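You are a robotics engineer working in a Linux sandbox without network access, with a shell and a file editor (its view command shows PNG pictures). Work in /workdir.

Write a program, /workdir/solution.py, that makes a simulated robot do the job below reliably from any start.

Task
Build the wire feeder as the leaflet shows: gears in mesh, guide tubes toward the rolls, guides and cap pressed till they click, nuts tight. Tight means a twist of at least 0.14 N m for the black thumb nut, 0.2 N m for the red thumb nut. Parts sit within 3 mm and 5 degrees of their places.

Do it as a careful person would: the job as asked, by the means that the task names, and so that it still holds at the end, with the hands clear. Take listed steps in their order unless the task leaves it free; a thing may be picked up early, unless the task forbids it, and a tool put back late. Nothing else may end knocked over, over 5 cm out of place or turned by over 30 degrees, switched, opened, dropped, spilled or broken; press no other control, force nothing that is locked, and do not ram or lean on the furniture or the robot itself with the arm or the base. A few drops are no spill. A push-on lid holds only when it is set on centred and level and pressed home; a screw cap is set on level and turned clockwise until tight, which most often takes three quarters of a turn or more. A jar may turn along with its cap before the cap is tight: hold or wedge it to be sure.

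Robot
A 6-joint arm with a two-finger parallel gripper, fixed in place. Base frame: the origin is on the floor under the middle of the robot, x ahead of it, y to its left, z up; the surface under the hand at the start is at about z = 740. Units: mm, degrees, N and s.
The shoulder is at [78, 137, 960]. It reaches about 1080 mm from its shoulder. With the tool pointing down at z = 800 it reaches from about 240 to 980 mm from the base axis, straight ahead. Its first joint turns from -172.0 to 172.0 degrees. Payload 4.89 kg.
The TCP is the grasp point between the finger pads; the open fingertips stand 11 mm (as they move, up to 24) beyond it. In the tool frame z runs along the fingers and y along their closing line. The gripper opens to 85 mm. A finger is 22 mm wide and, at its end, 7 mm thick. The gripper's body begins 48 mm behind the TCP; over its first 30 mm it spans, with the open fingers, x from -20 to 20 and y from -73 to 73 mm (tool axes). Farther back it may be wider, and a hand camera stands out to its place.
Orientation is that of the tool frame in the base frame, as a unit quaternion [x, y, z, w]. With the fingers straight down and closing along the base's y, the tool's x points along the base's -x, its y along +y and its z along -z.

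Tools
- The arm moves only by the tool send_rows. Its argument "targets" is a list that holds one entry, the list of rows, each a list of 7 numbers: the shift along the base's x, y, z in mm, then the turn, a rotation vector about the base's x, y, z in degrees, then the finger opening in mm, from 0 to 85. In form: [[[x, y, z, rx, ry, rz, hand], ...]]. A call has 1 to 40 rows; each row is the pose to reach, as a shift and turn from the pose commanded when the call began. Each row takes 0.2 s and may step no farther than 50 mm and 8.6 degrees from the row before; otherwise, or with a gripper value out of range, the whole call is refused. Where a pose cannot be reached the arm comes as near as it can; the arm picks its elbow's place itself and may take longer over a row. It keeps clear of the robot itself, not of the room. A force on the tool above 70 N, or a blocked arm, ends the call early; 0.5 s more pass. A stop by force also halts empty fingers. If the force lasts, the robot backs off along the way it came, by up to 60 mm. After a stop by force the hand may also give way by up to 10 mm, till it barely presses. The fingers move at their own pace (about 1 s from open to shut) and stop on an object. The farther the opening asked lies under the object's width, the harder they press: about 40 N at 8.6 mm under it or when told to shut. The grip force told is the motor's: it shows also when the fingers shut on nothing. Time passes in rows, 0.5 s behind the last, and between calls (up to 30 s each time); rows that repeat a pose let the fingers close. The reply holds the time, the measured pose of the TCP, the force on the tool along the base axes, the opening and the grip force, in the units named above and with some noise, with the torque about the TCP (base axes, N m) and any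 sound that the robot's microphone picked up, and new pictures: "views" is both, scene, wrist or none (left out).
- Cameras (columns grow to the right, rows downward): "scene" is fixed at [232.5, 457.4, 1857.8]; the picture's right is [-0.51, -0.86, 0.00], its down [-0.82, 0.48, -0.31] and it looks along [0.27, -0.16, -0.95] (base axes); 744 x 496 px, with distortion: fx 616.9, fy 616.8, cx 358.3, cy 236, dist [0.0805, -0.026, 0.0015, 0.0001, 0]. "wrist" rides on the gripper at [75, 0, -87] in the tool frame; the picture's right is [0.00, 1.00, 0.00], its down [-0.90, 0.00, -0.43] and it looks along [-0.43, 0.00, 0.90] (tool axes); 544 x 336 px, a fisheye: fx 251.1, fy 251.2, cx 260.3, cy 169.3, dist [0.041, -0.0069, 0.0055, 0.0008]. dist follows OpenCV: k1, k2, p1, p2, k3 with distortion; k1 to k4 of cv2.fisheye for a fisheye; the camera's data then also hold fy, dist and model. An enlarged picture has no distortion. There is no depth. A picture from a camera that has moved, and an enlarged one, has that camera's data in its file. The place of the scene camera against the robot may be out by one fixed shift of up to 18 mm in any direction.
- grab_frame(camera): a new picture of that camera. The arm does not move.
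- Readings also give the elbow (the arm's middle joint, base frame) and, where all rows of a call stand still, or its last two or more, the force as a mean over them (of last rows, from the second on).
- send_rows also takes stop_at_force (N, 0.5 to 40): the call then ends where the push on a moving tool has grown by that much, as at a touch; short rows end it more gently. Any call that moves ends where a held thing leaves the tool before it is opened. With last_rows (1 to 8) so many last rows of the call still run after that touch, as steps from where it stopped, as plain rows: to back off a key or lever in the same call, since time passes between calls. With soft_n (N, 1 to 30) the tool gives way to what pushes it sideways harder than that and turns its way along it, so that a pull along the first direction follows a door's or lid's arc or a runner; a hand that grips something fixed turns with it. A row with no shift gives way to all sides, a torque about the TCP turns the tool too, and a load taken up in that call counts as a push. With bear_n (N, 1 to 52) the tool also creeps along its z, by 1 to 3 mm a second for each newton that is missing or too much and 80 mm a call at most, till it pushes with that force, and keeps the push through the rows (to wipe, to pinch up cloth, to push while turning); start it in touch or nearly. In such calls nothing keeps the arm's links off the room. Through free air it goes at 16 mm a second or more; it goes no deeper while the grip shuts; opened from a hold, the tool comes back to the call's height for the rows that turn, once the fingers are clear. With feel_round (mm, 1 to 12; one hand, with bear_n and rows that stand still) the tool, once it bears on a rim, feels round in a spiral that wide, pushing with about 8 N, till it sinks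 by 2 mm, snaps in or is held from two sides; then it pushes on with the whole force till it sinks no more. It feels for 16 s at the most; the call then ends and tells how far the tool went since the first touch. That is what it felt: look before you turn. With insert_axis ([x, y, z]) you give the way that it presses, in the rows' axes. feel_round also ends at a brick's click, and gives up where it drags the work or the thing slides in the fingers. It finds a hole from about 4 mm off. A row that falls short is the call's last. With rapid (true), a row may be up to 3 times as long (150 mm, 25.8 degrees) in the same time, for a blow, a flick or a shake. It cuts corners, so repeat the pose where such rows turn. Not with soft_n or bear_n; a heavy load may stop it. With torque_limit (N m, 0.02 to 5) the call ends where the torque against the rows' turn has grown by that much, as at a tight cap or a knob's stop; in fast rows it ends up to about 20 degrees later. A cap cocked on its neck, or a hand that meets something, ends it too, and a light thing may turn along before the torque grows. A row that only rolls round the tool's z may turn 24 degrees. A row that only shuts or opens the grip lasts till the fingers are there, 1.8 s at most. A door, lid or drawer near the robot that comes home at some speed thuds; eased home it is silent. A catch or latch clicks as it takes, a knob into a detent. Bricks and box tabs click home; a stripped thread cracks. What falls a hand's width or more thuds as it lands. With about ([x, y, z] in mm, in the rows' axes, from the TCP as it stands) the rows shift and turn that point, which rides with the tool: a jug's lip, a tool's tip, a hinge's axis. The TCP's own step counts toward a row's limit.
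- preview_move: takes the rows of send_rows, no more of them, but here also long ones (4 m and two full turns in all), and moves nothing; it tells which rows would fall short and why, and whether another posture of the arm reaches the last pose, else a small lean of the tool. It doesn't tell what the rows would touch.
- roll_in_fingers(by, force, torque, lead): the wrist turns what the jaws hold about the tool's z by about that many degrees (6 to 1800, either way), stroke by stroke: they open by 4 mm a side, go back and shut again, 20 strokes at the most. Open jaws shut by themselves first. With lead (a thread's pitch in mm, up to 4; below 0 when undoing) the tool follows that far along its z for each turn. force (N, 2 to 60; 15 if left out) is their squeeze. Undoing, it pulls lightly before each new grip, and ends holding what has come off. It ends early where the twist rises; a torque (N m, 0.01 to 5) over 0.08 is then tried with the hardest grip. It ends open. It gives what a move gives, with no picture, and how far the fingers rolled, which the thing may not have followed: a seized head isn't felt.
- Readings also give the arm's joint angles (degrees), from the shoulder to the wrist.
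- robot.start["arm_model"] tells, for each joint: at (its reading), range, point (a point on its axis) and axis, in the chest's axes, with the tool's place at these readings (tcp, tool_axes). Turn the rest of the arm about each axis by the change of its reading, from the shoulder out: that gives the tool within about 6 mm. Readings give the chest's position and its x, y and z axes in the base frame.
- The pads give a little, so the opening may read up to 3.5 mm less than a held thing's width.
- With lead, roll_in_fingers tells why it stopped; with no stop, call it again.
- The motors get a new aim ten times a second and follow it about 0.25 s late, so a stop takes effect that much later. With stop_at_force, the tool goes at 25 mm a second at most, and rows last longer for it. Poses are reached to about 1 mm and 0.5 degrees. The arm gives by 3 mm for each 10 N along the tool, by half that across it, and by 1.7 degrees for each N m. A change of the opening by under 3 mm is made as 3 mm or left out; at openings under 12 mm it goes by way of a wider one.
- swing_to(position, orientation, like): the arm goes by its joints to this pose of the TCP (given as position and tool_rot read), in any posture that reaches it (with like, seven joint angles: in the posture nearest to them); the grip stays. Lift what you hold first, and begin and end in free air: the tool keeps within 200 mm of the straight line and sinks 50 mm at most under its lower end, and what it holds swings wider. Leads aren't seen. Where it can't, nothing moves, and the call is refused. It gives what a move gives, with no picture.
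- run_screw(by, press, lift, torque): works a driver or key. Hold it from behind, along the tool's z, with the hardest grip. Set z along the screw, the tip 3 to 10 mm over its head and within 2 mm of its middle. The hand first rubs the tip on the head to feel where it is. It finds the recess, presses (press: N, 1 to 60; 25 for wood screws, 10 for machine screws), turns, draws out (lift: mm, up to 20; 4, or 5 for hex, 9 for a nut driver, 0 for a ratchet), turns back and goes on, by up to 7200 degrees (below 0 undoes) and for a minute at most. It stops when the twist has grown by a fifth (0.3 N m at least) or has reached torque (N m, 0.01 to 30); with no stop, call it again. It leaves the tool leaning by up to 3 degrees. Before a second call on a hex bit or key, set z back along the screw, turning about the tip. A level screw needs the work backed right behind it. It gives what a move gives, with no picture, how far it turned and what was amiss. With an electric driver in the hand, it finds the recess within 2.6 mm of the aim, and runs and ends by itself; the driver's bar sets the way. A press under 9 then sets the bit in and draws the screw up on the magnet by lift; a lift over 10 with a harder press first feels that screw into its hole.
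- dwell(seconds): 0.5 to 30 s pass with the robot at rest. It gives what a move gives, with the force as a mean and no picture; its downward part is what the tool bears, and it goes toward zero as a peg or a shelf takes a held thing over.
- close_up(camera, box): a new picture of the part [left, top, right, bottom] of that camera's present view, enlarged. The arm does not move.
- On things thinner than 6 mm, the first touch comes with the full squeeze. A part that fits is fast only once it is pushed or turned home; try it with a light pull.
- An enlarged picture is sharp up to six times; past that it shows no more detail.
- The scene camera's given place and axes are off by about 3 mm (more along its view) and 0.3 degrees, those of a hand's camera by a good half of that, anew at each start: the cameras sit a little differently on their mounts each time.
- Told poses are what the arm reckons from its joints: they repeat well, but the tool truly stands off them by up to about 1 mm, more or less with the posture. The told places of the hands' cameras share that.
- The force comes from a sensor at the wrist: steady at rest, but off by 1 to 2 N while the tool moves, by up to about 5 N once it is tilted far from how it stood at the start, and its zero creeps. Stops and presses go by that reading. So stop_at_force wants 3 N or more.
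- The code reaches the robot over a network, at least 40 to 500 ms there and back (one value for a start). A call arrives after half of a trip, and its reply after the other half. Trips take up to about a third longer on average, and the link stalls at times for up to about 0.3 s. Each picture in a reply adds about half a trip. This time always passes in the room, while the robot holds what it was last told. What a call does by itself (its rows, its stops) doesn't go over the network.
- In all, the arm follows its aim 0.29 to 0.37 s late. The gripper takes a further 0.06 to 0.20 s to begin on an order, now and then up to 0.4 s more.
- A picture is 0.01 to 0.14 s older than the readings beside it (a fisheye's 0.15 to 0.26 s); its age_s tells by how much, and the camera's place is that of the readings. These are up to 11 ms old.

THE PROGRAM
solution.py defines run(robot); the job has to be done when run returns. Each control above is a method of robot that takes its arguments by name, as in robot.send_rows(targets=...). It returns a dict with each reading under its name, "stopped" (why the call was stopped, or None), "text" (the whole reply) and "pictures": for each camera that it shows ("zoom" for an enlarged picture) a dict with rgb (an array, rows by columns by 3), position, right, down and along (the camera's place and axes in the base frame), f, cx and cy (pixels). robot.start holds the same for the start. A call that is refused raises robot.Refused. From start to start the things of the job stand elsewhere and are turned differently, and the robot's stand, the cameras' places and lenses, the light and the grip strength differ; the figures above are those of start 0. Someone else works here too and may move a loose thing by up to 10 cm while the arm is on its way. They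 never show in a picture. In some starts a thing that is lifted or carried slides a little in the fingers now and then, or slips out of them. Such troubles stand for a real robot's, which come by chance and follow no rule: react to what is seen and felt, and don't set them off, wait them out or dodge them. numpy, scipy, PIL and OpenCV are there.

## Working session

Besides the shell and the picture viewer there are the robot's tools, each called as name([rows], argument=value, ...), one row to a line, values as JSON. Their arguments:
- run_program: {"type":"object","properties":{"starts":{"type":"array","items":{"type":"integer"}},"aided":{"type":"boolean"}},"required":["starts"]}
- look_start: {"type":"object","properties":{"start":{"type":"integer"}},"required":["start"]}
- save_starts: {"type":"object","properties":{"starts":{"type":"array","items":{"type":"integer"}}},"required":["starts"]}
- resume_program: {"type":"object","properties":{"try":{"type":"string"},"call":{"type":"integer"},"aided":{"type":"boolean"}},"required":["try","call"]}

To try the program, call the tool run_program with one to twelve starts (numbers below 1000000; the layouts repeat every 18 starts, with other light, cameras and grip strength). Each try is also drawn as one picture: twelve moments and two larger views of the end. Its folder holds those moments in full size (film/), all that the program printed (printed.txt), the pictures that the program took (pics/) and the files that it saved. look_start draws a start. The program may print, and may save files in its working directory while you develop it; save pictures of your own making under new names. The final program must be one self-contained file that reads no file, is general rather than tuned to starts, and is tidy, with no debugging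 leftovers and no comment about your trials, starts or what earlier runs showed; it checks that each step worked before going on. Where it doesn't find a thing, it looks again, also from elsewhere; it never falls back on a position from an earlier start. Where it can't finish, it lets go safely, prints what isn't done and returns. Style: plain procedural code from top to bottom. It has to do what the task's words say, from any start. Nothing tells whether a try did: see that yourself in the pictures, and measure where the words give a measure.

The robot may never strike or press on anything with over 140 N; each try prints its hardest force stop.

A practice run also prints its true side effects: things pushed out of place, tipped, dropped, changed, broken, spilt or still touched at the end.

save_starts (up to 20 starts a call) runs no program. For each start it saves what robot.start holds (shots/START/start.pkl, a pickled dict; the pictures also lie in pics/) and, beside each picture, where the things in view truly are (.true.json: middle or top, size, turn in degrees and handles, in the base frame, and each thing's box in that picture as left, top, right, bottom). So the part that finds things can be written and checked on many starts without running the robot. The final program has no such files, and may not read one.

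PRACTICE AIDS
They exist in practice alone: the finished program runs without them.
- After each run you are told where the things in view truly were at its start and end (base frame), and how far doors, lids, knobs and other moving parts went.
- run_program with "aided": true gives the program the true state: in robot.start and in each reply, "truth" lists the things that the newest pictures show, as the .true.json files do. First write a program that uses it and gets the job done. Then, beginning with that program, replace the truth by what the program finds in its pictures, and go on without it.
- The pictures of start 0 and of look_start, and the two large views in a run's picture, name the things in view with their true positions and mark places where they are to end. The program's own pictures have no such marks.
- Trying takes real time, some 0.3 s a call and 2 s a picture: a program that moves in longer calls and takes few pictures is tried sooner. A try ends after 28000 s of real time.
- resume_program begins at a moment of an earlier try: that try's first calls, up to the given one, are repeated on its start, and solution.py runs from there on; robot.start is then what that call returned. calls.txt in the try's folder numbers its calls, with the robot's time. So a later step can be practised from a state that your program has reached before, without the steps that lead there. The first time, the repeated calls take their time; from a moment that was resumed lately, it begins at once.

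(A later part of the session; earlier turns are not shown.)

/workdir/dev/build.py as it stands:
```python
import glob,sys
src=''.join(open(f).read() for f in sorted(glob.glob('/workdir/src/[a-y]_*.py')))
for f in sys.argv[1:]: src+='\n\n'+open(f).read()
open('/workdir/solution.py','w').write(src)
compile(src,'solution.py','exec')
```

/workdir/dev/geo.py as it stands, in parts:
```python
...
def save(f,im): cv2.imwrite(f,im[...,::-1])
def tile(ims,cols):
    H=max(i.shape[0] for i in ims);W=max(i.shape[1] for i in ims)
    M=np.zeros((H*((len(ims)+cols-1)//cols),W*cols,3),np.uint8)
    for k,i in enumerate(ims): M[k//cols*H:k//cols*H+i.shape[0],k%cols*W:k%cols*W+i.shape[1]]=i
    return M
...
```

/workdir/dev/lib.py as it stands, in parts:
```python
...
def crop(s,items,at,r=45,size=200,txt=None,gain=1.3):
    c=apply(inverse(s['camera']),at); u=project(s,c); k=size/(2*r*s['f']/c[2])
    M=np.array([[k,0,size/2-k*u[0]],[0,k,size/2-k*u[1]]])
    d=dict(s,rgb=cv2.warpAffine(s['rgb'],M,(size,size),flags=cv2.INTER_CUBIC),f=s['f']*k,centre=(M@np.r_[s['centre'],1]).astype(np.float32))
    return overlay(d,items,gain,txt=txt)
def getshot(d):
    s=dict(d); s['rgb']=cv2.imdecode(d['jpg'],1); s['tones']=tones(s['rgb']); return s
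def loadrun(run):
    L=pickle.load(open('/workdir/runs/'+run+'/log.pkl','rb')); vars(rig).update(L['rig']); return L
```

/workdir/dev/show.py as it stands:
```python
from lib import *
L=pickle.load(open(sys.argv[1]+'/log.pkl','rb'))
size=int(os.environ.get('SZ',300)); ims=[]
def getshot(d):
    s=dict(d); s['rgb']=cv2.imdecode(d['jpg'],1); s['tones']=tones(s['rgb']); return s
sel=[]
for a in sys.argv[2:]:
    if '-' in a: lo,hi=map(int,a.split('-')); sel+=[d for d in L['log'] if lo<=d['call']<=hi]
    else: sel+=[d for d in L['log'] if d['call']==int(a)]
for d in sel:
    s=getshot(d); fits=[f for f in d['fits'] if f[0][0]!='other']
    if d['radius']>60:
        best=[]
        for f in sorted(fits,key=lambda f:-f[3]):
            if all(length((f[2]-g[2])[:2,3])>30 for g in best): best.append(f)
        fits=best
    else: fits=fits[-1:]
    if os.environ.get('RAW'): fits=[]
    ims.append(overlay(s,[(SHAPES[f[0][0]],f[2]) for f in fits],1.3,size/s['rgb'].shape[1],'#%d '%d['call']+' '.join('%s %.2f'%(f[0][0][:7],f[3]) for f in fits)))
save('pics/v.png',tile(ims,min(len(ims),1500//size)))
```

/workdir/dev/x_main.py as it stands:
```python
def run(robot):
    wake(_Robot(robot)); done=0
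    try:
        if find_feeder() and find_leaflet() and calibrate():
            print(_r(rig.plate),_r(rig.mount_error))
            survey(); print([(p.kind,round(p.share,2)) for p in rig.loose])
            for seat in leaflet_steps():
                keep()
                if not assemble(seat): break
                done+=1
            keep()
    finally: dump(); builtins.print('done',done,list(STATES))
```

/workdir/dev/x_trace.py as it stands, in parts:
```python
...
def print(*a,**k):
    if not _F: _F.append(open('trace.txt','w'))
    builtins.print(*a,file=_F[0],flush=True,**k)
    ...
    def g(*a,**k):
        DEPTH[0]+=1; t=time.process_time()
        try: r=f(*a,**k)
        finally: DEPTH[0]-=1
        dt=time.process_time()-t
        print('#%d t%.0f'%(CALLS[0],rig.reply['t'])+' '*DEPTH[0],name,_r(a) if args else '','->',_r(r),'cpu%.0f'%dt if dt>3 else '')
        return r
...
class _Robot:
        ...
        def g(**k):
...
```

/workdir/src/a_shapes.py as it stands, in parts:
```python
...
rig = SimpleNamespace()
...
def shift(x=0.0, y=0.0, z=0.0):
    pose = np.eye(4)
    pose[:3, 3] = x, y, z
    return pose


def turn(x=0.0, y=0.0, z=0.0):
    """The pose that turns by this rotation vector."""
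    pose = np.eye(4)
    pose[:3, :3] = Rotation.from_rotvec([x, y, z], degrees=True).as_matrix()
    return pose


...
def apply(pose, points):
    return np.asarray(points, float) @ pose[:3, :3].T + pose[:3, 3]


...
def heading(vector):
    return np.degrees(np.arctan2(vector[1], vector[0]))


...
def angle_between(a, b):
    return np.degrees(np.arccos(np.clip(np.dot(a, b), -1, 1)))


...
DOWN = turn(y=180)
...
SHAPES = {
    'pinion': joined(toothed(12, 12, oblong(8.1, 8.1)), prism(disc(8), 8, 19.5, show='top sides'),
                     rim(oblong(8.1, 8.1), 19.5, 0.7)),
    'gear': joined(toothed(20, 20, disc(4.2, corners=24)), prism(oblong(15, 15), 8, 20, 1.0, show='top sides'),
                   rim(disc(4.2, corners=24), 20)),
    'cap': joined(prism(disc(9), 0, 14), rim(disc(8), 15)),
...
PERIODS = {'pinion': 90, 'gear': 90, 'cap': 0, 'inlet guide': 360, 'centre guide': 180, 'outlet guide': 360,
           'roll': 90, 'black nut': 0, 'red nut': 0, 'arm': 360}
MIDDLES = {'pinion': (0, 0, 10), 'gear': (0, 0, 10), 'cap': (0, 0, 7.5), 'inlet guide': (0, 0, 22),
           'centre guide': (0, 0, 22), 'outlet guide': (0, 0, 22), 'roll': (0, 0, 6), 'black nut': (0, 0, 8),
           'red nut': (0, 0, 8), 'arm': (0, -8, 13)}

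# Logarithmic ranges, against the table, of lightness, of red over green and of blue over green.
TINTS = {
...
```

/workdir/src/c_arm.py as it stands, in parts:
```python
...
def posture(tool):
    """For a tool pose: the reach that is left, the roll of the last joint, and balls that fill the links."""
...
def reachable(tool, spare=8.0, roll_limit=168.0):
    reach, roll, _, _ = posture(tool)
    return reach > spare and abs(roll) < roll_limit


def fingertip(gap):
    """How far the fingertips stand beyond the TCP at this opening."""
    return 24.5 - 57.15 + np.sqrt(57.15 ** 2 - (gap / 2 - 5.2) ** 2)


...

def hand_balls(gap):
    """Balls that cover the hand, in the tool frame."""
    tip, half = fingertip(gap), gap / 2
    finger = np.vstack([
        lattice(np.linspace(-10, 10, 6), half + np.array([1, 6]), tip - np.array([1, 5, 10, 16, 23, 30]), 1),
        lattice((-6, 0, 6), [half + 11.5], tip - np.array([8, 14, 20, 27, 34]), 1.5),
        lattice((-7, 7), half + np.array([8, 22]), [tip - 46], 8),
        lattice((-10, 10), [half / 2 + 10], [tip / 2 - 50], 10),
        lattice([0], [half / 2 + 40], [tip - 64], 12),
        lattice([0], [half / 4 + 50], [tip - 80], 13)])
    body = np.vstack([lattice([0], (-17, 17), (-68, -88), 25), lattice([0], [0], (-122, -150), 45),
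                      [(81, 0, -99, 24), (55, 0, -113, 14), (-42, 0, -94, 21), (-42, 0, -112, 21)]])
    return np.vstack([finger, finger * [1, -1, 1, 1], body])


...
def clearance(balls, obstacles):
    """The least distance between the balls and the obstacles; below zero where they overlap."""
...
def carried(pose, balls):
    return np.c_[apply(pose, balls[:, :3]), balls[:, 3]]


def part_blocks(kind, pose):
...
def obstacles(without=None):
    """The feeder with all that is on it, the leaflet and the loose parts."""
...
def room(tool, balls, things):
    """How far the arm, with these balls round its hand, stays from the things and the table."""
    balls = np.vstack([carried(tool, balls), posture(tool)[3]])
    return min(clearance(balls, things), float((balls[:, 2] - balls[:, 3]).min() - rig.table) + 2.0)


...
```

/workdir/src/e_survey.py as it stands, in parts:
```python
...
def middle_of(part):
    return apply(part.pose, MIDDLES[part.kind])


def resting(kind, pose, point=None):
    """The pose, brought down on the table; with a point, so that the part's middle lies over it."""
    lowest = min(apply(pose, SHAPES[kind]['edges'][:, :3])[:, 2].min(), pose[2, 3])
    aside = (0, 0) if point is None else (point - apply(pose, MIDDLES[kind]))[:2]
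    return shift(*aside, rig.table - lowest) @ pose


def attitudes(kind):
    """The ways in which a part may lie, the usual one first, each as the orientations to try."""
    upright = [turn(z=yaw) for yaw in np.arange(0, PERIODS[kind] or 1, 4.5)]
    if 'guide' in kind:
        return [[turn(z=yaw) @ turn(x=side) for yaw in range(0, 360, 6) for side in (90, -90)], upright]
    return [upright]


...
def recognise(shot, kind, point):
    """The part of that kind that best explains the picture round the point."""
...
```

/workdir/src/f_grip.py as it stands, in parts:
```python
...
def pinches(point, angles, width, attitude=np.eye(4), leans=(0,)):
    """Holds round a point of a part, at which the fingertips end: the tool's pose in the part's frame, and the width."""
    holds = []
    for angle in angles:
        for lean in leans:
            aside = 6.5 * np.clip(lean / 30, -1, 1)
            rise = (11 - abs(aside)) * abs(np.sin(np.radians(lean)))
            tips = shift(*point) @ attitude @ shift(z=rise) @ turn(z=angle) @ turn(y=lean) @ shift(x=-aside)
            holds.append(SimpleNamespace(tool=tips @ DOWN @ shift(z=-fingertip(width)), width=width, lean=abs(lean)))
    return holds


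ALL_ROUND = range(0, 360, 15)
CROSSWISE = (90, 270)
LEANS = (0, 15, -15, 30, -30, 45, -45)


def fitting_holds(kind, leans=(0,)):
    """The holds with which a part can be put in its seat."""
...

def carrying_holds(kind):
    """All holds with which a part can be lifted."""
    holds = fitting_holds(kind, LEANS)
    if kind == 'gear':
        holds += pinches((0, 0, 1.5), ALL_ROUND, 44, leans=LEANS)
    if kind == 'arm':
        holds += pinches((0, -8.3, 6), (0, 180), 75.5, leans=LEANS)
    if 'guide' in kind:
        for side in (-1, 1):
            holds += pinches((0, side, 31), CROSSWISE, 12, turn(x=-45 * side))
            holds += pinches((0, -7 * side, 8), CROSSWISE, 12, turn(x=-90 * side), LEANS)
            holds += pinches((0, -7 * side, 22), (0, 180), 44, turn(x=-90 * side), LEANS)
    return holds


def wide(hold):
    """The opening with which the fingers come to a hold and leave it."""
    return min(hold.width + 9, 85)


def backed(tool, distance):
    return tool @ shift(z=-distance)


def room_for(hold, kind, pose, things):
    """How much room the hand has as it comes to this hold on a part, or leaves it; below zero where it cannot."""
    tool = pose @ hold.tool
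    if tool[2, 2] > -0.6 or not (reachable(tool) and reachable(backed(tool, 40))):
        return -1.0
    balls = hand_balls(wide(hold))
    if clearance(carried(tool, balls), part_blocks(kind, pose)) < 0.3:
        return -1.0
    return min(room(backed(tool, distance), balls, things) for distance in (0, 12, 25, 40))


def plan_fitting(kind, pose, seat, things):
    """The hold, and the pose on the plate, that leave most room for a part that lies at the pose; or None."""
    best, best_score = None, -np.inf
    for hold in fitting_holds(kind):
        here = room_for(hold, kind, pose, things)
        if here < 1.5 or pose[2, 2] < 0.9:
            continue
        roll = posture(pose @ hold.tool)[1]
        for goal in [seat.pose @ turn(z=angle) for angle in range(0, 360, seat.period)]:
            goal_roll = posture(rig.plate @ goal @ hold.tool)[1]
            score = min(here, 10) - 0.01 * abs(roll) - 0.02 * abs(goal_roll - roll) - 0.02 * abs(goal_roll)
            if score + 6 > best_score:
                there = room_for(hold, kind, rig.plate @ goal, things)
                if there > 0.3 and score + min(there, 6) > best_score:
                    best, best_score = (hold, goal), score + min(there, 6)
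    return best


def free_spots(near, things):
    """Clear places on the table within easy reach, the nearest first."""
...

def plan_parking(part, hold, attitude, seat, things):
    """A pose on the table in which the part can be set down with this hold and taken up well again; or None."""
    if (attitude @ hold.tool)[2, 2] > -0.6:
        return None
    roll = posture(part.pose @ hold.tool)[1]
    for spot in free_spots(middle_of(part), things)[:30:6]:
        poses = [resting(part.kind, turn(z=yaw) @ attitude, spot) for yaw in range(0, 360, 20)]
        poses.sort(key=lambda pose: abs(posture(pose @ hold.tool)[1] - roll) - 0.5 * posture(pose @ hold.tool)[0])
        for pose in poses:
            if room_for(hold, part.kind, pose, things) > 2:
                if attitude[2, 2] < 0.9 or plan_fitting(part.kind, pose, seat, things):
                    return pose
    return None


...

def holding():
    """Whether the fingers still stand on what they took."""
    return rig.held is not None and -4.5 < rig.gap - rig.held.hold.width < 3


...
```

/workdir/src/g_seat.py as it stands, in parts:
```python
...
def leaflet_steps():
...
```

```bash
cd /workdir && python3 - <<'EOF'
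p='src/a_shapes.py'; s=open(p).read()
s=s.replace("""# Logarithmic ranges""","""# The ways in which a part can rest on a level face: its tilt from upright, and those of its sides that may be down.
ROUND_STANCES = {0: [0], 180: [0], 90: range(0, 360, 15)}
TUBE_STANCES = {0: [0], 90: [90, 270, 180], 180: [0], 46: [0], 140: [0]}
STANCES = {'pinion': {0: [0], 180: [0], 117: range(0, 360, 30), 90: range(15, 360, 30)},
           'gear': {0: [0], 180: [0], 140: range(0, 360, 90), 90: range(9, 360, 18)},
           'inlet guide': TUBE_STANCES, 'outlet guide': TUBE_STANCES,
           'centre guide': {0: [0], 90: [90, 270, 28, 152, 208, 332], 180: [0]},
           'cap': ROUND_STANCES, 'roll': ROUND_STANCES, 'black nut': ROUND_STANCES, 'red nut': ROUND_STANCES,
           'arm': {0: [0], 175: [90], 90: [0, 180, 90]}}

# Logarithmic ranges""")
open(p,'w').write(s)

p='src/f_grip.py'; s=open(p).read()
a=s.index("def carrying_holds"); b=s.index("def wide(")
s=s[:a]+'''def clasps(point, angles, width, half_breadth, half_height, attitude=np.eye(4)):
    """Holds from all round the closing line on two opposite faces of a part, deep ones and shallow ones."""
    holds = []
    for lean in range(0, 360, 15):
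        corner = half_breadth * abs(np.sin(np.radians(lean))) + half_height * abs(np.cos(np.radians(lean)))
        for overlap in (14, 10, 7, 5):
            tool = turn(y=lean) @ shift(z=corner - overlap) @ DOWN @ shift(z=-fingertip(width))
            holds += [SimpleNamespace(tool=shift(*point) @ attitude @ turn(z=angle) @ tool, width=width,
                                      risk=6 + 30 / overlap) for angle in angles]
    return holds


@cache
def carrying_holds(kind):
    """All holds with which a part can be lifted."""
    holds, ends = fitting_holds(kind, LEANS), turn(x=90)
    if 'guide' in kind:
        for side in (-1, 1):
            holds += pinches((0, side, 31), CROSSWISE, 12, turn(x=-45 * side))
            holds += pinches((0, -7 * side, 8), CROSSWISE, 12, turn(x=-90 * side), LEANS)
            holds += pinches((0, -7 * side, 22), (0, 180), 44, turn(x=-90 * side), LEANS)
        for height in (9, 35):
            holds += clasps((0, 0, height), CROSSWISE, 12, 9, 9) + clasps((0, 0, height), (0, 180), 18, 6, 9)
        holds += clasps((0, 0, 22), (0, 180), 44, 6, 9, ends) + clasps((0, 0, 22), (0, 180), 18, 6, 9)
    elif kind == 'arm':
        holds += pinches((0, -8.3, 6), (0, 180), 75.5, leans=LEANS)
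        holds += clasps((0, 0, 11), CROSSWISE, 30, 11, 11) + clasps((0, 14, 11), (0, 180), 21.5, 11, 11, ends)
    elif kind == 'gear':
        holds += pinches((0, 0, 1.5), ALL_ROUND, 44, leans=LEANS) + clasps((0, 0, 4), range(0, 360, 18), 44, 0, 4)
        holds += clasps((0, 0, 14), range(0, 360, 90), 15, 7, 6)
    elif kind == 'pinion':
        holds += clasps((0, 0, 4), ALL_ROUND, 28, 0, 4) + clasps((0, 0, 14), ALL_ROUND, 16, 0, 5.5)
    else:
        height, width = 2 * MIDDLES[kind][2], holds[0].width
        holds += clasps((0, 0, height - 6), ALL_ROUND, width, 0, 6) + clasps(MIDDLES[kind], (0, 180), height, 7, 7, ends)
    body = part_blocks(kind, np.eye(4))
    return [hold for hold in holds if clearance(carried(hold.tool, hand_balls(wide(hold))), body) > 0.3]


@cache
def ways_upright(kind):
    """Each stance of a part with the holds that it admits and the number of moves that it is from upright."""
    holds = carrying_holds(kind)
    tools = np.array([hold.tool for hold in holds])
    hands = np.array([carried(hold.tool, hand_balls(wide(hold))) for hold in holds])
    stances = []
    for attitude in [stance(tilt, side) for tilt, sides in STANCES[kind].items() for side in sides]:
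        up = attitude[2, :3]
        floor = (SHAPES[kind]['edges'][:, :3] @ up).min()
        admits = (tools[:, :3, 2] @ up < -STEEP) & ((hands[..., :3] @ up - hands[..., 3]).min(1) > floor)
        admits &= np.abs(tools[:, :3, 1] @ up) < 0.2
        stances.append(SimpleNamespace(attitude=attitude, admits=admits, moves=0 if up[2] > 0.99 else 9))
    for _ in range(3):
        for one in stances:
            one.moves = min([one.moves] + [other.moves + 1 for other in stances if (one.admits & other.admits).any()])
    return sorted(stances, key=lambda one: one.moves)


'''+s[b:]
s=s.replace("width=width, lean=abs(lean)))","width=width,\n                                         risk=0.15 * abs(lean)))")
s=s.replace("LEANS = (0, 15, -15, 30, -30, 45, -45)\n","LEANS = (0, 15, -15, 30, -30, 45, -45)\nSTEEP = 0.57  # the cosine of the most that the hand may lean\n")
a=s.index("def room_for"); b=s.index("def plan_fitting")
s=s[:a]+'''def room_for(hold, pose, things):
    """How much room the hand has as it comes to this hold on a part, or leaves it; below zero where it cannot."""
    tool = pose @ hold.tool
    if tool[2, 2] > -STEEP or not (reachable(tool) and reachable(backed(tool, 40))):
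        return -1.0
    least = np.inf
    for distance in (0, 12, 25, 40):
        least = min(least, room(backed(tool, distance), hand_balls(wide(hold)), things))
        if least < 0:
            break
    return least


'''+s[b:]
s=s.replace("room_for(hold, kind, pose, things)","room_for(hold, pose, things)").replace("room_for(hold, kind, rig.plate @ goal, things)","room_for(hold, rig.plate @ goal, things)")
a=s.index("def plan_parking"); b=s.index("def holding")
s=s[:a]+'''def plan_parking(part, hold, target, seat, spots, things):
    """A pose on the table, in the target stance, where this hold can leave the part and the next can take it."""
    holds = carrying_holds(part.kind)
    onward = [target.admits & other.admits for other in ways_upright(part.kind) if other.moves < target.moves]
    onward = sorted([holds[k] for k in np.flatnonzero(np.any(onward, 0))], key=lambda hold: hold.risk)[:12]
    roll = posture(part.pose @ hold.tool)[1]
    for spot in spots:
        poses = [resting(part.kind, turn(z=yaw) @ target.attitude, spot) for yaw in range(0, 360, 20)]
        poses.sort(key=lambda pose: abs(posture(pose @ hold.tool)[1] - roll) - 0.5 * posture(pose @ hold.tool)[0])
        for pose in [pose for pose in poses if room_for(hold, pose, things) > 1.9]:
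            if any(room_for(other, pose, things) > 1.9 for other in onward):
                return pose
            if target.moves == 0 and plan_fitting(part.kind, pose, seat, things):
                return pose
    return None


def plan_moving(part, seat):
    """A hold, and a pose on the table that is as near to upright as one move can bring the part; or None."""
    things = obstacles(without=part)
    spots = free_spots(middle_of(part), things)[:30:6]
    rooms = np.array([room_for(hold, part.pose, things) for hold in carrying_holds(part.kind)])
    costs = [hold.risk + 5 * (part.pose @ hold.tool)[2, 2] + 10 * abs((part.pose @ hold.tool)[2, 1])
             for hold in carrying_holds(part.kind)] - rooms.clip(0, 6)
    for moves in range(4):
        options = [(costs[k], k, target) for target in ways_upright(part.kind) if target.moves == moves
                   for k in np.flatnonzero(target.admits & (rooms > 1.5))]
        for _, k, target in sorted(options, key=lambda option: option[0])[:8]:
            hold = carrying_holds(part.kind)[k]
            pose = plan_parking(part, hold, target, seat, spots, things)
            if pose is not None:
                return hold, pose
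    return None


'''+s[b:]
open(p,'w').write(s)

p='src/c_arm.py'; s=open(p).read()
s=s.replace("def hand_balls(gap):","@cache\ndef hand_balls(gap):")
open(p,'w').write(s)

p='src/e_survey.py'; s=open(p).read()
s=s.replace("def attitudes(kind):",'''def stance(tilt, side):
    """The orientation of a part that is tilted from upright toward one of its sides."""
    return turn(y=tilt) @ turn(z=-side)


def attitudes(kind):''')
open(p,'w').write(s)
EOF
cat > dev/t11.py <<'EOF'
from lib import *
L=loadrun('022_start4')
for kind in SHAPES:
    t=time.time(); W=ways_upright(kind)
    print(kind,len(carrying_holds(kind)),sorted(set((round(angle_between(w.attitude[2,:3],[0,0,1])),round(heading(-w.attitude[2,:3])) if PERIODS[kind]>90 else 0,w.moves,int(w.admits.sum())) for w in W)),'%.1fs'%(time.time()-t))
for run,call,kind in(('022_start4',152,'outlet guide'),('022_start15',93,'inlet guide')):
    L=loadrun(run); vars(rig).update(pickle.loads(L['states'][call]))
    part=[p for p in rig.loose if p.kind==kind][0]; seat=[s for s in leaflet_steps() if s.kind==kind][0]
    for i in range(3):
        t=time.time(); r=plan_moving(part,seat); print(kind,part.pose[:3,3],part.pose[:3,2],r[0].width,r[0].risk,r[1][:3,3],r[1][:3,2],'%.1fs'%(time.time()-t))
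        part.pose=r[1]
        if r[1][2,2]>.9: break
EOF
python3 dev/t11.py
```

```text
pinion 2832 [(0, 0, 0, 624), (90, 0, 1, 48), (117, 0, 3, 52), (180, 0, 2, 672)] 0.5s
gear 2184 [(0, 0, 0, 344), (90, 0, 1, 114), (90, 0, 1, 122), (140, 0, 2, 143), (180, 0, 2, 560)] 0.3s
cap 2664 [(0, 0, 0, 648), (90, 0, 1, 72), (90, 0, 1, 76), (90, 0, 1, 78), (90, 0, 1, 80), (180, 0, 9, 216)] 0.3s
inlet guide 1042 [(0, -180, 0, 238), (46, 0, 1, 164), (90, -90, 1, 146), (90, 90, 1, 146), (90, 180, 1, 156), (140, 0, 2, 185), (180, 0, 2, 224)] 0.2s
centre guide 1042 [(0, -180, 0, 238), (90, -152, 2, 54), (90, -90, 1, 146), (90, -28, 2, 54), (90, 28, 2, 54), (90, 90, 1, 146), (90, 152, 2, 54), (180, 0, 2, 224)] 0.1s
outlet guide 1042 [(0, -180, 0, 238), (46, 0, 1, 164), (90, -90, 1, 146), (90, 90, 1, 146), (90, 180, 1, 156), (140, 0, 2, 185), (180, 0, 2, 224)] 0.1s
roll 2664 [(0, 0, 0, 480), (90, 0, 1, 114), (180, 0, 9, 312)] 0.3s
black nut 2664 [(0, 0, 0, 696), (90, 0, 1, 100), (180, 0, 9, 312)] 0.3s
red nut 2664 [(0, 0, 0, 696), (90, 0, 1, 100), (180, 0, 9, 312)] 0.3s
arm 380 [(0, -180, 0, 84), (90, 0, 1, 58), (90, 90, 1, 82), (90, 180, 1, 58), (175, 90, 2, 60)] 0.1s
outlet guide [717.43 204.46 748.55] [ 1.   -0.03  0.  ] 44 0.0 [726.69 208.86 748.55] [ 0.77 -0.64  0.  ] 0.5s
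outlet guide [726.69 208.86 748.55] [ 0.77 -0.64  0.  ] 12 0.0 [743.55 194.72 739.55] [0. 0. 1.] 0.6s
inlet guide [734.58 349.48 748.19] [ 0.91 -0.41  0.  ] 44 0.0 [706.18 394.93 748.19] [-1.  0.  0.] 0.6s
inlet guide [706.18 394.93 748.19] [-1.  0.  0.] 12 0.0 [684.18 394.93 739.19] [0. 0. 1.] 0.6s
```

```bash
cd /workdir && python3 dev/build.py dev/x_trace.py dev/x_main.py
```

```text
(no output)
```

run_program(starts=[15,1])

```text
start 15: the program ran to its end; ended at 675 s after 309 calls; force stops 0; side effects: none; picture: runs/023_start15/film.png
truly, at the start (base frame, mm): black pinion middle [410.0, 467.0, 750.0], turned -67.0 degrees; cream gear middle [697.0, 421.0, 750.0], turned -169.0 degrees; steel feed roll middle [747.0, 136.0, 746.0], turned -160.0 degrees; green pressure arm middle [682.0, -149.0, 753.0], turned 114.0 degrees; cream gear middle [621.0, 533.0, 750.0], turned 48.0 degrees; steel feed roll middle [492.0, 285.0, 746.0], turned 24.0 degrees; green pressure arm middle [700.0, -45.0, 753.0], turned 69.0 degrees; black thumb nut middle [579.0, 18.0, 748.0], turned -131.0 degrees; red thumb nut middle [481.0, 61.0, 748.0], turned -168.0 degrees; black thumb nut middle [647.0, 33.0, 748.0], turned 150.0 degrees; red thumb nut middle [480.0, -179.0, 748.0], turned 176.0 degrees; white inlet guide middle [760.0, 352.0, 749.0], turned 66.0 degrees; blue centre guide middle [591.0, 606.0, 749.0], turned 165.0 degrees; brass outlet guide middle [792.0, 419.0, 749.0], turned 91.0 degrees; yellow shaft cap middle [540.0, 361.0, 747.0], turned 148.0 degrees
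truly, at the end (base frame, mm): black pinion middle [580.0, 215.0, 810.0], turned -90.0 degrees; cream gear middle [593.0, 245.0, 810.0], turned -136.0 degrees; steel feed roll middle [747.0, 136.0, 746.0], turned -160.0 degrees; green pressure arm middle [682.0, -149.0, 753.0], turned 114.0 degrees; cream gear middle [593.0, 185.0, 810.0], turned 28.0 degrees; steel feed roll middle [593.0, 245.0, 814.0], turned -46.0 degrees; green pressure arm middle [700.0, -45.0, 753.0], turned 69.0 degrees; black thumb nut middle [579.0, 18.0, 748.0], turned -131.0 degrees; red thumb nut middle [481.0, 61.0, 748.0], turned -168.0 degrees; black thumb nut middle [647.0, 33.0, 748.0], turned 150.0 degrees; red thumb nut middle [480.0, -179.0, 748.0], turned 176.0 degrees; white inlet guide middle [612.0, 282.0, 812.0], turned -91.0 degrees; blue centre guide middle [612.0, 215.0, 812.0], turned 90.0 degrees; brass outlet guide middle [612.0, 148.0, 812.0], turned -90.0 degrees; yellow shaft cap middle [580.0, 215.0, 827.0], turned 133.0 degrees; leaflet middle [907.0, 150.0, 873.0], turned -90.0 degrees
done 8 [31, 46, 61, 76, 93, 132, 170, 209, 242, 309]

start 1: the program ran to its end; ended at 577 s after 278 calls; force stops 0; side effects: none; picture: runs/023_start1/film.png
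truly, at the start (base frame, mm): black pinion middle [643.0, 808.0, 750.0], turned 61.0 degrees; cream gear middle [777.0, 628.0, 750.0], turned 138.0 degrees; steel feed roll middle [494.0, 298.0, 746.0], turned 168.0 degrees; green pressure arm middle [735.0, 94.0, 753.0], turned 8.0 degrees; cream gear middle [627.0, 533.0, 750.0], turned -78.0 degrees; steel feed roll middle [411.0, 115.0, 746.0], turned -103.0 degrees; green pressure arm middle [691.0, -86.0, 753.0], turned 152.0 degrees; black thumb nut middle [770.0, -3.0, 748.0], turned 175.0 degrees; red thumb nut middle [680.0, 79.0, 748.0], turned 18.0 degrees; black thumb nut middle [468.0, -9.0, 748.0], turned 33.0 degrees; red thumb nut middle [496.0, 110.0, 748.0], turned -51.0 degrees; white inlet guide middle [467.0, 675.0, 749.0], turned -5.0 degrees; blue centre guide middle [540.0, 538.0, 749.0], turned -76.0 degrees; brass outlet guide middle [511.0, 741.0, 749.0], turned -27.0 degrees; yellow shaft cap middle [750.0, 368.0, 747.0], turned -15.0 degrees; wire feeder body middle [625.0, 292.0, 783.0], turned -90.0 degrees
truly, at the end (base frame, mm): black pinion middle [580.0, 315.0, 810.0], turned 93.0 degrees; cream gear middle [593.0, 285.0, 810.0], turned 117.0 degrees; steel feed roll middle [494.0, 298.0, 746.0], turned 168.0 degrees; green pressure arm middle [735.0, 94.0, 753.0], turned 8.0 degrees; cream gear middle [593.0, 345.0, 810.0], turned -118.0 degrees; steel feed roll middle [593.0, 345.0, 814.0], turned -28.0 degrees; green pressure arm middle [691.0, -86.0, 753.0], turned 152.0 degrees; black thumb nut middle [770.0, -3.0, 748.0], turned 175.0 degrees; red thumb nut middle [680.0, 79.0, 748.0], turned 18.0 degrees; black thumb nut middle [468.0, -9.0, 748.0], turned 33.0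 degrees; red thumb nut middle [496.0, 110.0, 748.0], turned -51.0 degrees; white inlet guide middle [612.0, 382.0, 812.0], turned -91.0 degrees; blue centre guide middle [612.0, 315.0, 812.0], turned -88.0 degrees; brass outlet guide middle [612.0, 248.0, 812.0], turned -89.0 degrees; yellow shaft cap middle [580.0, 315.0, 827.0], turned -15.0 degrees; wire feeder body middle [624.0, 292.0, 783.0], turned -90.0 degrees
done 8 [31, 59, 74, 100, 116, 146, 176, 205, 238, 278]
```

```bash
cd /workdir; cut -c1-220 runs/023_start15/trace.txt | sed -n '/^#170 /,$p' | grep -v "force$" | head -60; echo; cut -c1-220 runs/023_start1/trace.txt | sed -n '/^#205 /,$p' | grep -v "force$" | head -50
```

```text
#170 t348  install  -> True 
#170 t348 assemble  -> True 
#172 t352   inspect (<kind=outlet guide pose=P(813.7 429.2 748.0|69.6 -68.8 -68.8) share=0.80 close=False>) -> None 
#172 t352  locate (outlet guide) -> <kind=outlet guide pose=P(771.3 429.5 748.0|-69.7 68.7 -68.7) share=0.58 close=True> 
#172 t352  plan_moving  -> (<width=44 risk=0.00>,P(747.6 393.5 748.0|-89.8 -7.9 7.9)) 
#177 t364  pick  -> True 
    grip change [-0.0 0.1 -1.4] [-0.0 0.0 -0.2] shares 0.80 gap 44.0 N 37.8 
#183 t376  set_down  -> True 
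#183 t376  locate (outlet guide) -> <kind=outlet guide pose=P(747.6 393.5 748.0|-89.8 -7.9 7.9) share=1.00 close=True> 
#183 t376  plan_moving  -> (<width=12 risk=0.00>,P(743.8 415.1 739.0|0.0 0.0 0.0)) 
#188 t387  pick  -> True 
    grip change [0.0 0.2 0.9] [0.0 -0.0 0.2] shares 1.00 gap 12.0 N 38.5 
#194 t398  set_down  -> True 
#194 t398  locate (outlet guide) -> <kind=outlet guide pose=P(743.8 415.1 739.0|0.0 0.0 0.0) share=1.00 close=True> 
#200 t412  pick  -> True 
    plate P(0.1 -0.3 0.0|-0.0 -0.0 -0.1) share 0.93
    grip change [-0.0 0.1 -0.5] [0.0 -0.0 -0.3] shares 0.81 gap 12.0 N 39.0 
#205 t421   ease_in  -> True 
   #206 send_rows {'bear_n': 26} [78.1 -12.2 45.7] F [-5.6, -0.1, 24.6] M [-0.04, 0.25, 0.03] gap 12.0 | mean force: [-4.77, 0.21, 22.22] / heard: snap
    seat outlet guide P(-0.0 -0.0 0.1|-0.0 0.0 0.2) share 0.90
#209 t429  install  -> True 
#209 t429 assemble  -> True cpu3
#211 t432   inspect (<kind=roll pose=P(491.4 285.0 739.0|0.0 0.0 24.1) share=0.87 close=False>) -> None 
#215 t440   look_round  -> None cpu3
#217 t444   inspect (<kind=roll pose=P(491.4 285.6 739.0|0.0 0.0 23.2) share=0.75 close=False>) -> None 
#221 t452   look_round  -> None cpu4
#223 t457   inspect (<kind=roll pose=P(491.7 285.2 739.0|0.0 0.0 23.5) share=0.79 close=False>) -> None 
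#227 t464   look_round  -> None cpu4
#229 t469   inspect (<kind=roll pose=P(491.6 285.0 739.0|0.0 0.0 27.4) share=0.76 close=False>) -> None 
#229 t469  locate (roll) -> <kind=roll pose=P(491.7 285.5 739.0|0.0 0.0 23.6) share=0.78 close=True> cpu13
#234 t478  pick  -> True 
    plate P(0.3 0.3 -0.0|0.0 0.0 0.0) share 1.00
    grip change [0.0 -0.1 -0.5] [-0.0 -0.0 -0.4] shares 0.95 gap 36.9 N 38.2 
#239 t487   ease_in  -> True 
    seat roll P(-0.1 -0.0 0.1|-0.0 0.0 -0.2) share 1.00
#242 t490  install  -> True 
#242 t490 assemble  -> True cpu14
#244 t493   inspect (<kind=black nut pose=P(741.6 138.7 739.0|0.0 0.0 0.0) share=0.58 close=False>) -> None 
#252 t512   survey  -> None cpu10
#254 t519   inspect (<kind=roll pose=P(746.3 136.0 739.0|0.0 0.0 19.6) share=0.86 close=False>) -> None 
#258 t528   look_round  -> None cpu5
#271 t572   survey  -> None cpu19
#273 t579   inspect (<kind=black nut pose=P(740.7 138.4 739.0|0.0 0.0 0.0) share=0.62 close=False>) -> None 
#281 t598   survey  -> None cpu10
#283 t605   inspect (<kind=roll pose=P(746.4 136.0 739.0|0.0 0.0 19.4) share=0.87 close=False>) -> None 
#287 t613   look_round  -> None cpu5
#295 t636   survey  -> None cpu11
#297 t643   inspect (<kind=roll pose=P(746.2 136.2 739.0|0.0 0.0 17.8) share=0.88 close=False>) -> None 
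#301 t651   look_round  -> None cpu7
#309 t675   survey  -> None cpu11
#309 t675  locate (roll) -> None cpu80
#309 t675 assemble  -> False cpu80

#205 t430  install  -> True 
#205 t430 assemble  -> True 
#207 t433   inspect (<kind=roll pose=P(493.8 295.6 739.0|0.0 0.0 77.6) share=0.97 close=False>) -> None 
#211 t441   look_round  -> None cpu4
#213 t446   inspect (<kind=roll pose=P(409.9 112.8 739.0|0.0 0.0 76.3) share=0.95 close=False>) -> None 
#213 t446  locate (roll) -> <kind=roll pose=P(410.7 114.1 739.0|0.0 0.0 79.7) share=0.80 close=True> cpu4
#213 t446  plan_moving  -> (<width=37 risk=2.25>,P(464.6 213.5 739.0|0.0 0.0 100.0)) 
#218 t458  pick  -> True 
    grip change [0.0 -1.2 0.1] [-0.0 0.0 0.2] shares 0.92 gap 36.8 N 29.6 
#224 t467  set_down  -> True 
#224 t467  locate (roll) -> <kind=roll pose=P(464.6 213.5 739.0|0.0 0.0 100.0) share=1.00 close=True> 
#229 t476  pick  -> True 
    plate P(-0.1 0.2 -0.0|0.0 0.0 0.0) share 0.95
    grip change [0.0 -1.5 0.0] [0.0 -0.0 0.9] shares 0.96 gap 36.8 N 29.9 
   #235 send_rows {'bear_n': 7} [-30.5 -31.2 33.9] F [1.7, 1.7, 5.9] M [0.05, -0.19, -0.04] gap 36.8 | 
#235 t488   ease_in  -> True 
    seat roll P(0.2 0.1 -0.4|0.0 0.0 -0.4) share 0.86
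#238 t491  install  -> True 
#238 t491 assemble  -> True cpu7
#240 t494   survey  -> None 
#242 t499   inspect (<kind=roll pose=P(493.7 296.2 739.0|0.0 0.0 77.8) share=0.97 close=False>) -> None 
#246 t506   look_round  -> None 
#248 t510   survey  -> None 
#250 t516   inspect (<kind=roll pose=P(494.4 296.7 739.0|0.0 0.0 77.0) share=0.88 close=False>) -> None 
#254 t522   look_round  -> None cpu4
#256 t527   survey  -> None cpu4
#258 t534   inspect (<kind=roll pose=P(494.8 296.2 739.0|0.0 0.0 77.4) share=0.89 close=False>) -> None 
#262 t541   look_round  -> None 
#264 t546   survey  -> None cpu3
#266 t552   inspect (<kind=roll pose=P(494.2 296.9 739.0|0.0 0.0 78.3) share=0.88 close=False>) -> None 
#270 t559   look_round  -> None 
#272 t564   survey  -> None 
#274 t570   inspect (<kind=roll pose=P(493.5 296.6 739.0|0.0 0.0 77.0) share=0.91 close=False>) -> None 
#278 t577   look_round  -> None 
#278 t577  locate (roll) -> None cpu31
#278 t577 assemble  -> False cpu31
```

```bash
cd /workdir && SZ=300 python3 dev/show.py runs/023_start15 172 211 217 229 254 && cp pics/v.png pics/v1.png && SZ=300 python3 dev/show.py runs/023_start1 207 213 242 250 258 && python3 -c "
from PIL import Image
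a=Image.open('pics/v1.png');b=Image.open('pics/v.png');c=Image.new('RGB',(max(a.width,b.width),a.height+b.height));c.paste(a,(0,0));c.paste(b,(0,a.height));c.save('pics/v2.png')"
```

```text
(no output)
```

View /workdir/pics/v2.png

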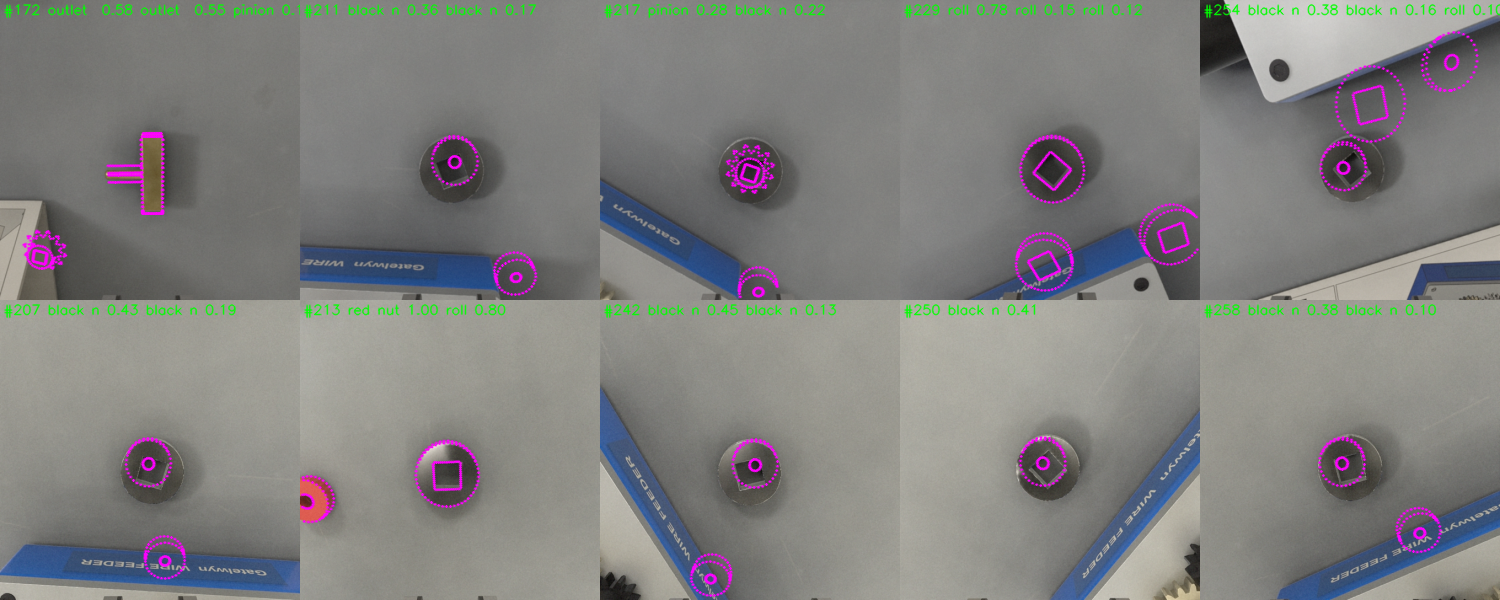

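```bash
cd /workdir && cat > dev/t12.py <<'EOF'
from lib import *
for run,calls in(('023_start15',(211,217,254)),('023_start1',(207,242,250))):
    L=loadrun(run)
    for d in L['log']:
        if d['call'] in calls:
            s=getshot(d); print(d['call'],[(f[0][0],np.round(f[2][:2,3]-d['target'][:2]),round(f[3],2)) for f in d['fits']])
            p=recognise(s,'roll',d['target']); print('   direct',p.pose[:3,3]-d['target'],p.share)
EOF
python3 dev/t12.py
```

```text
211 [('pinion', array([-1.,  0.]), 0.24), ('pinion', array([61., 40.]), 0.11), ('black nut', array([-6.,  2.]), 0.36), ('black nut', array([64., 46.]), 0.17), ('roll', array([10.,  3.]), 0.23), ('roll', array([60., 50.]), 0.15)]
   direct [ 0.09  0.76 -6.  ] 0.8281765580177307
217 [('pinion', array([-1., -1.]), 0.28), ('black nut', array([-6., -2.]), 0.28), ('black nut', array([62., 47.]), 0.22), ('roll', array([10.,  5.]), 0.18), ('roll', array([59., 52.]), 0.16)]
   direct [ 0.15  0.32 -6.  ] 0.8956174254417419
254 [('pinion', array([0., 1.]), 0.27), ('pinion', array([-40.,  64.]), 0.15), ('black nut', array([-4., -4.]), 0.38), ('black nut', array([-35.,  66.]), 0.16), ('roll', array([-29.,  21.]), 0.1)]
   direct [ 0.41  0.61 -6.  ] 0.7836658954620361
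207 [('pinion', array([-0.,  1.]), 0.23), ('black nut', array([54., 13.]), 0.19), ('black nut', array([-6., -2.]), 0.43), ('roll', array([11.,  0.]), 0.18)]
   direct [ 0.05  1.27 -6.  ] 0.8683776259422302
242 [('pinion', array([-2., -3.]), 0.29), ('black nut', array([-6., -3.]), 0.45), ('black nut', array([52., 50.]), 0.13), ('roll', array([12.,  7.]), 0.19)]
   direct [ 0.31  0.83 -6.  ] 0.8454409837722778
250 [('pinion', array([-1.,  0.]), 0.21), ('black nut', array([-6.,  2.]), 0.41), ('roll', array([10.,  1.]), 0.17)]
   direct [-0.57 -0.03 -6.  ] 0.8220338821411133
```

```bash
cd /workdir && cat > dev/t13.py <<'EOF'
from lib import *
L=loadrun('023_start15'); ims=[]
for d in L['log']:
    fs=[f for f in d['fits'] if f[0][0]=='outlet guide']
    if fs and 170<d['call']<210:
        s=getshot(d); f=fs[-1] if d['radius']<60 else max(fs,key=lambda f:f[3]); print(d['call'],[round(g[3],2) for g in fs])
        at=apply(f[2],(5,0,22))
        if len(ims)<8: ims+= [crop(s,[],at,32,370),crop(s,[(SHAPES['outlet guide'],f[2])],at,32,370,'%d %.2f'%(d['call'],f[3]))]
save('pics/v.png',tile(ims,4))
EOF
python3 dev/t13.py
```

```text
172 [0.41, 0.58, 0.55, 0.4, 0.58, 0.43, 0.42, 0.44, 0.44, 0.45]
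174 [0.73]
179 [0.8]
185 [0.79]
190 [1.0]
197 [0.88, 0.88, 0.75, 0.75]
203 [0.81]
209 [0.9]
```

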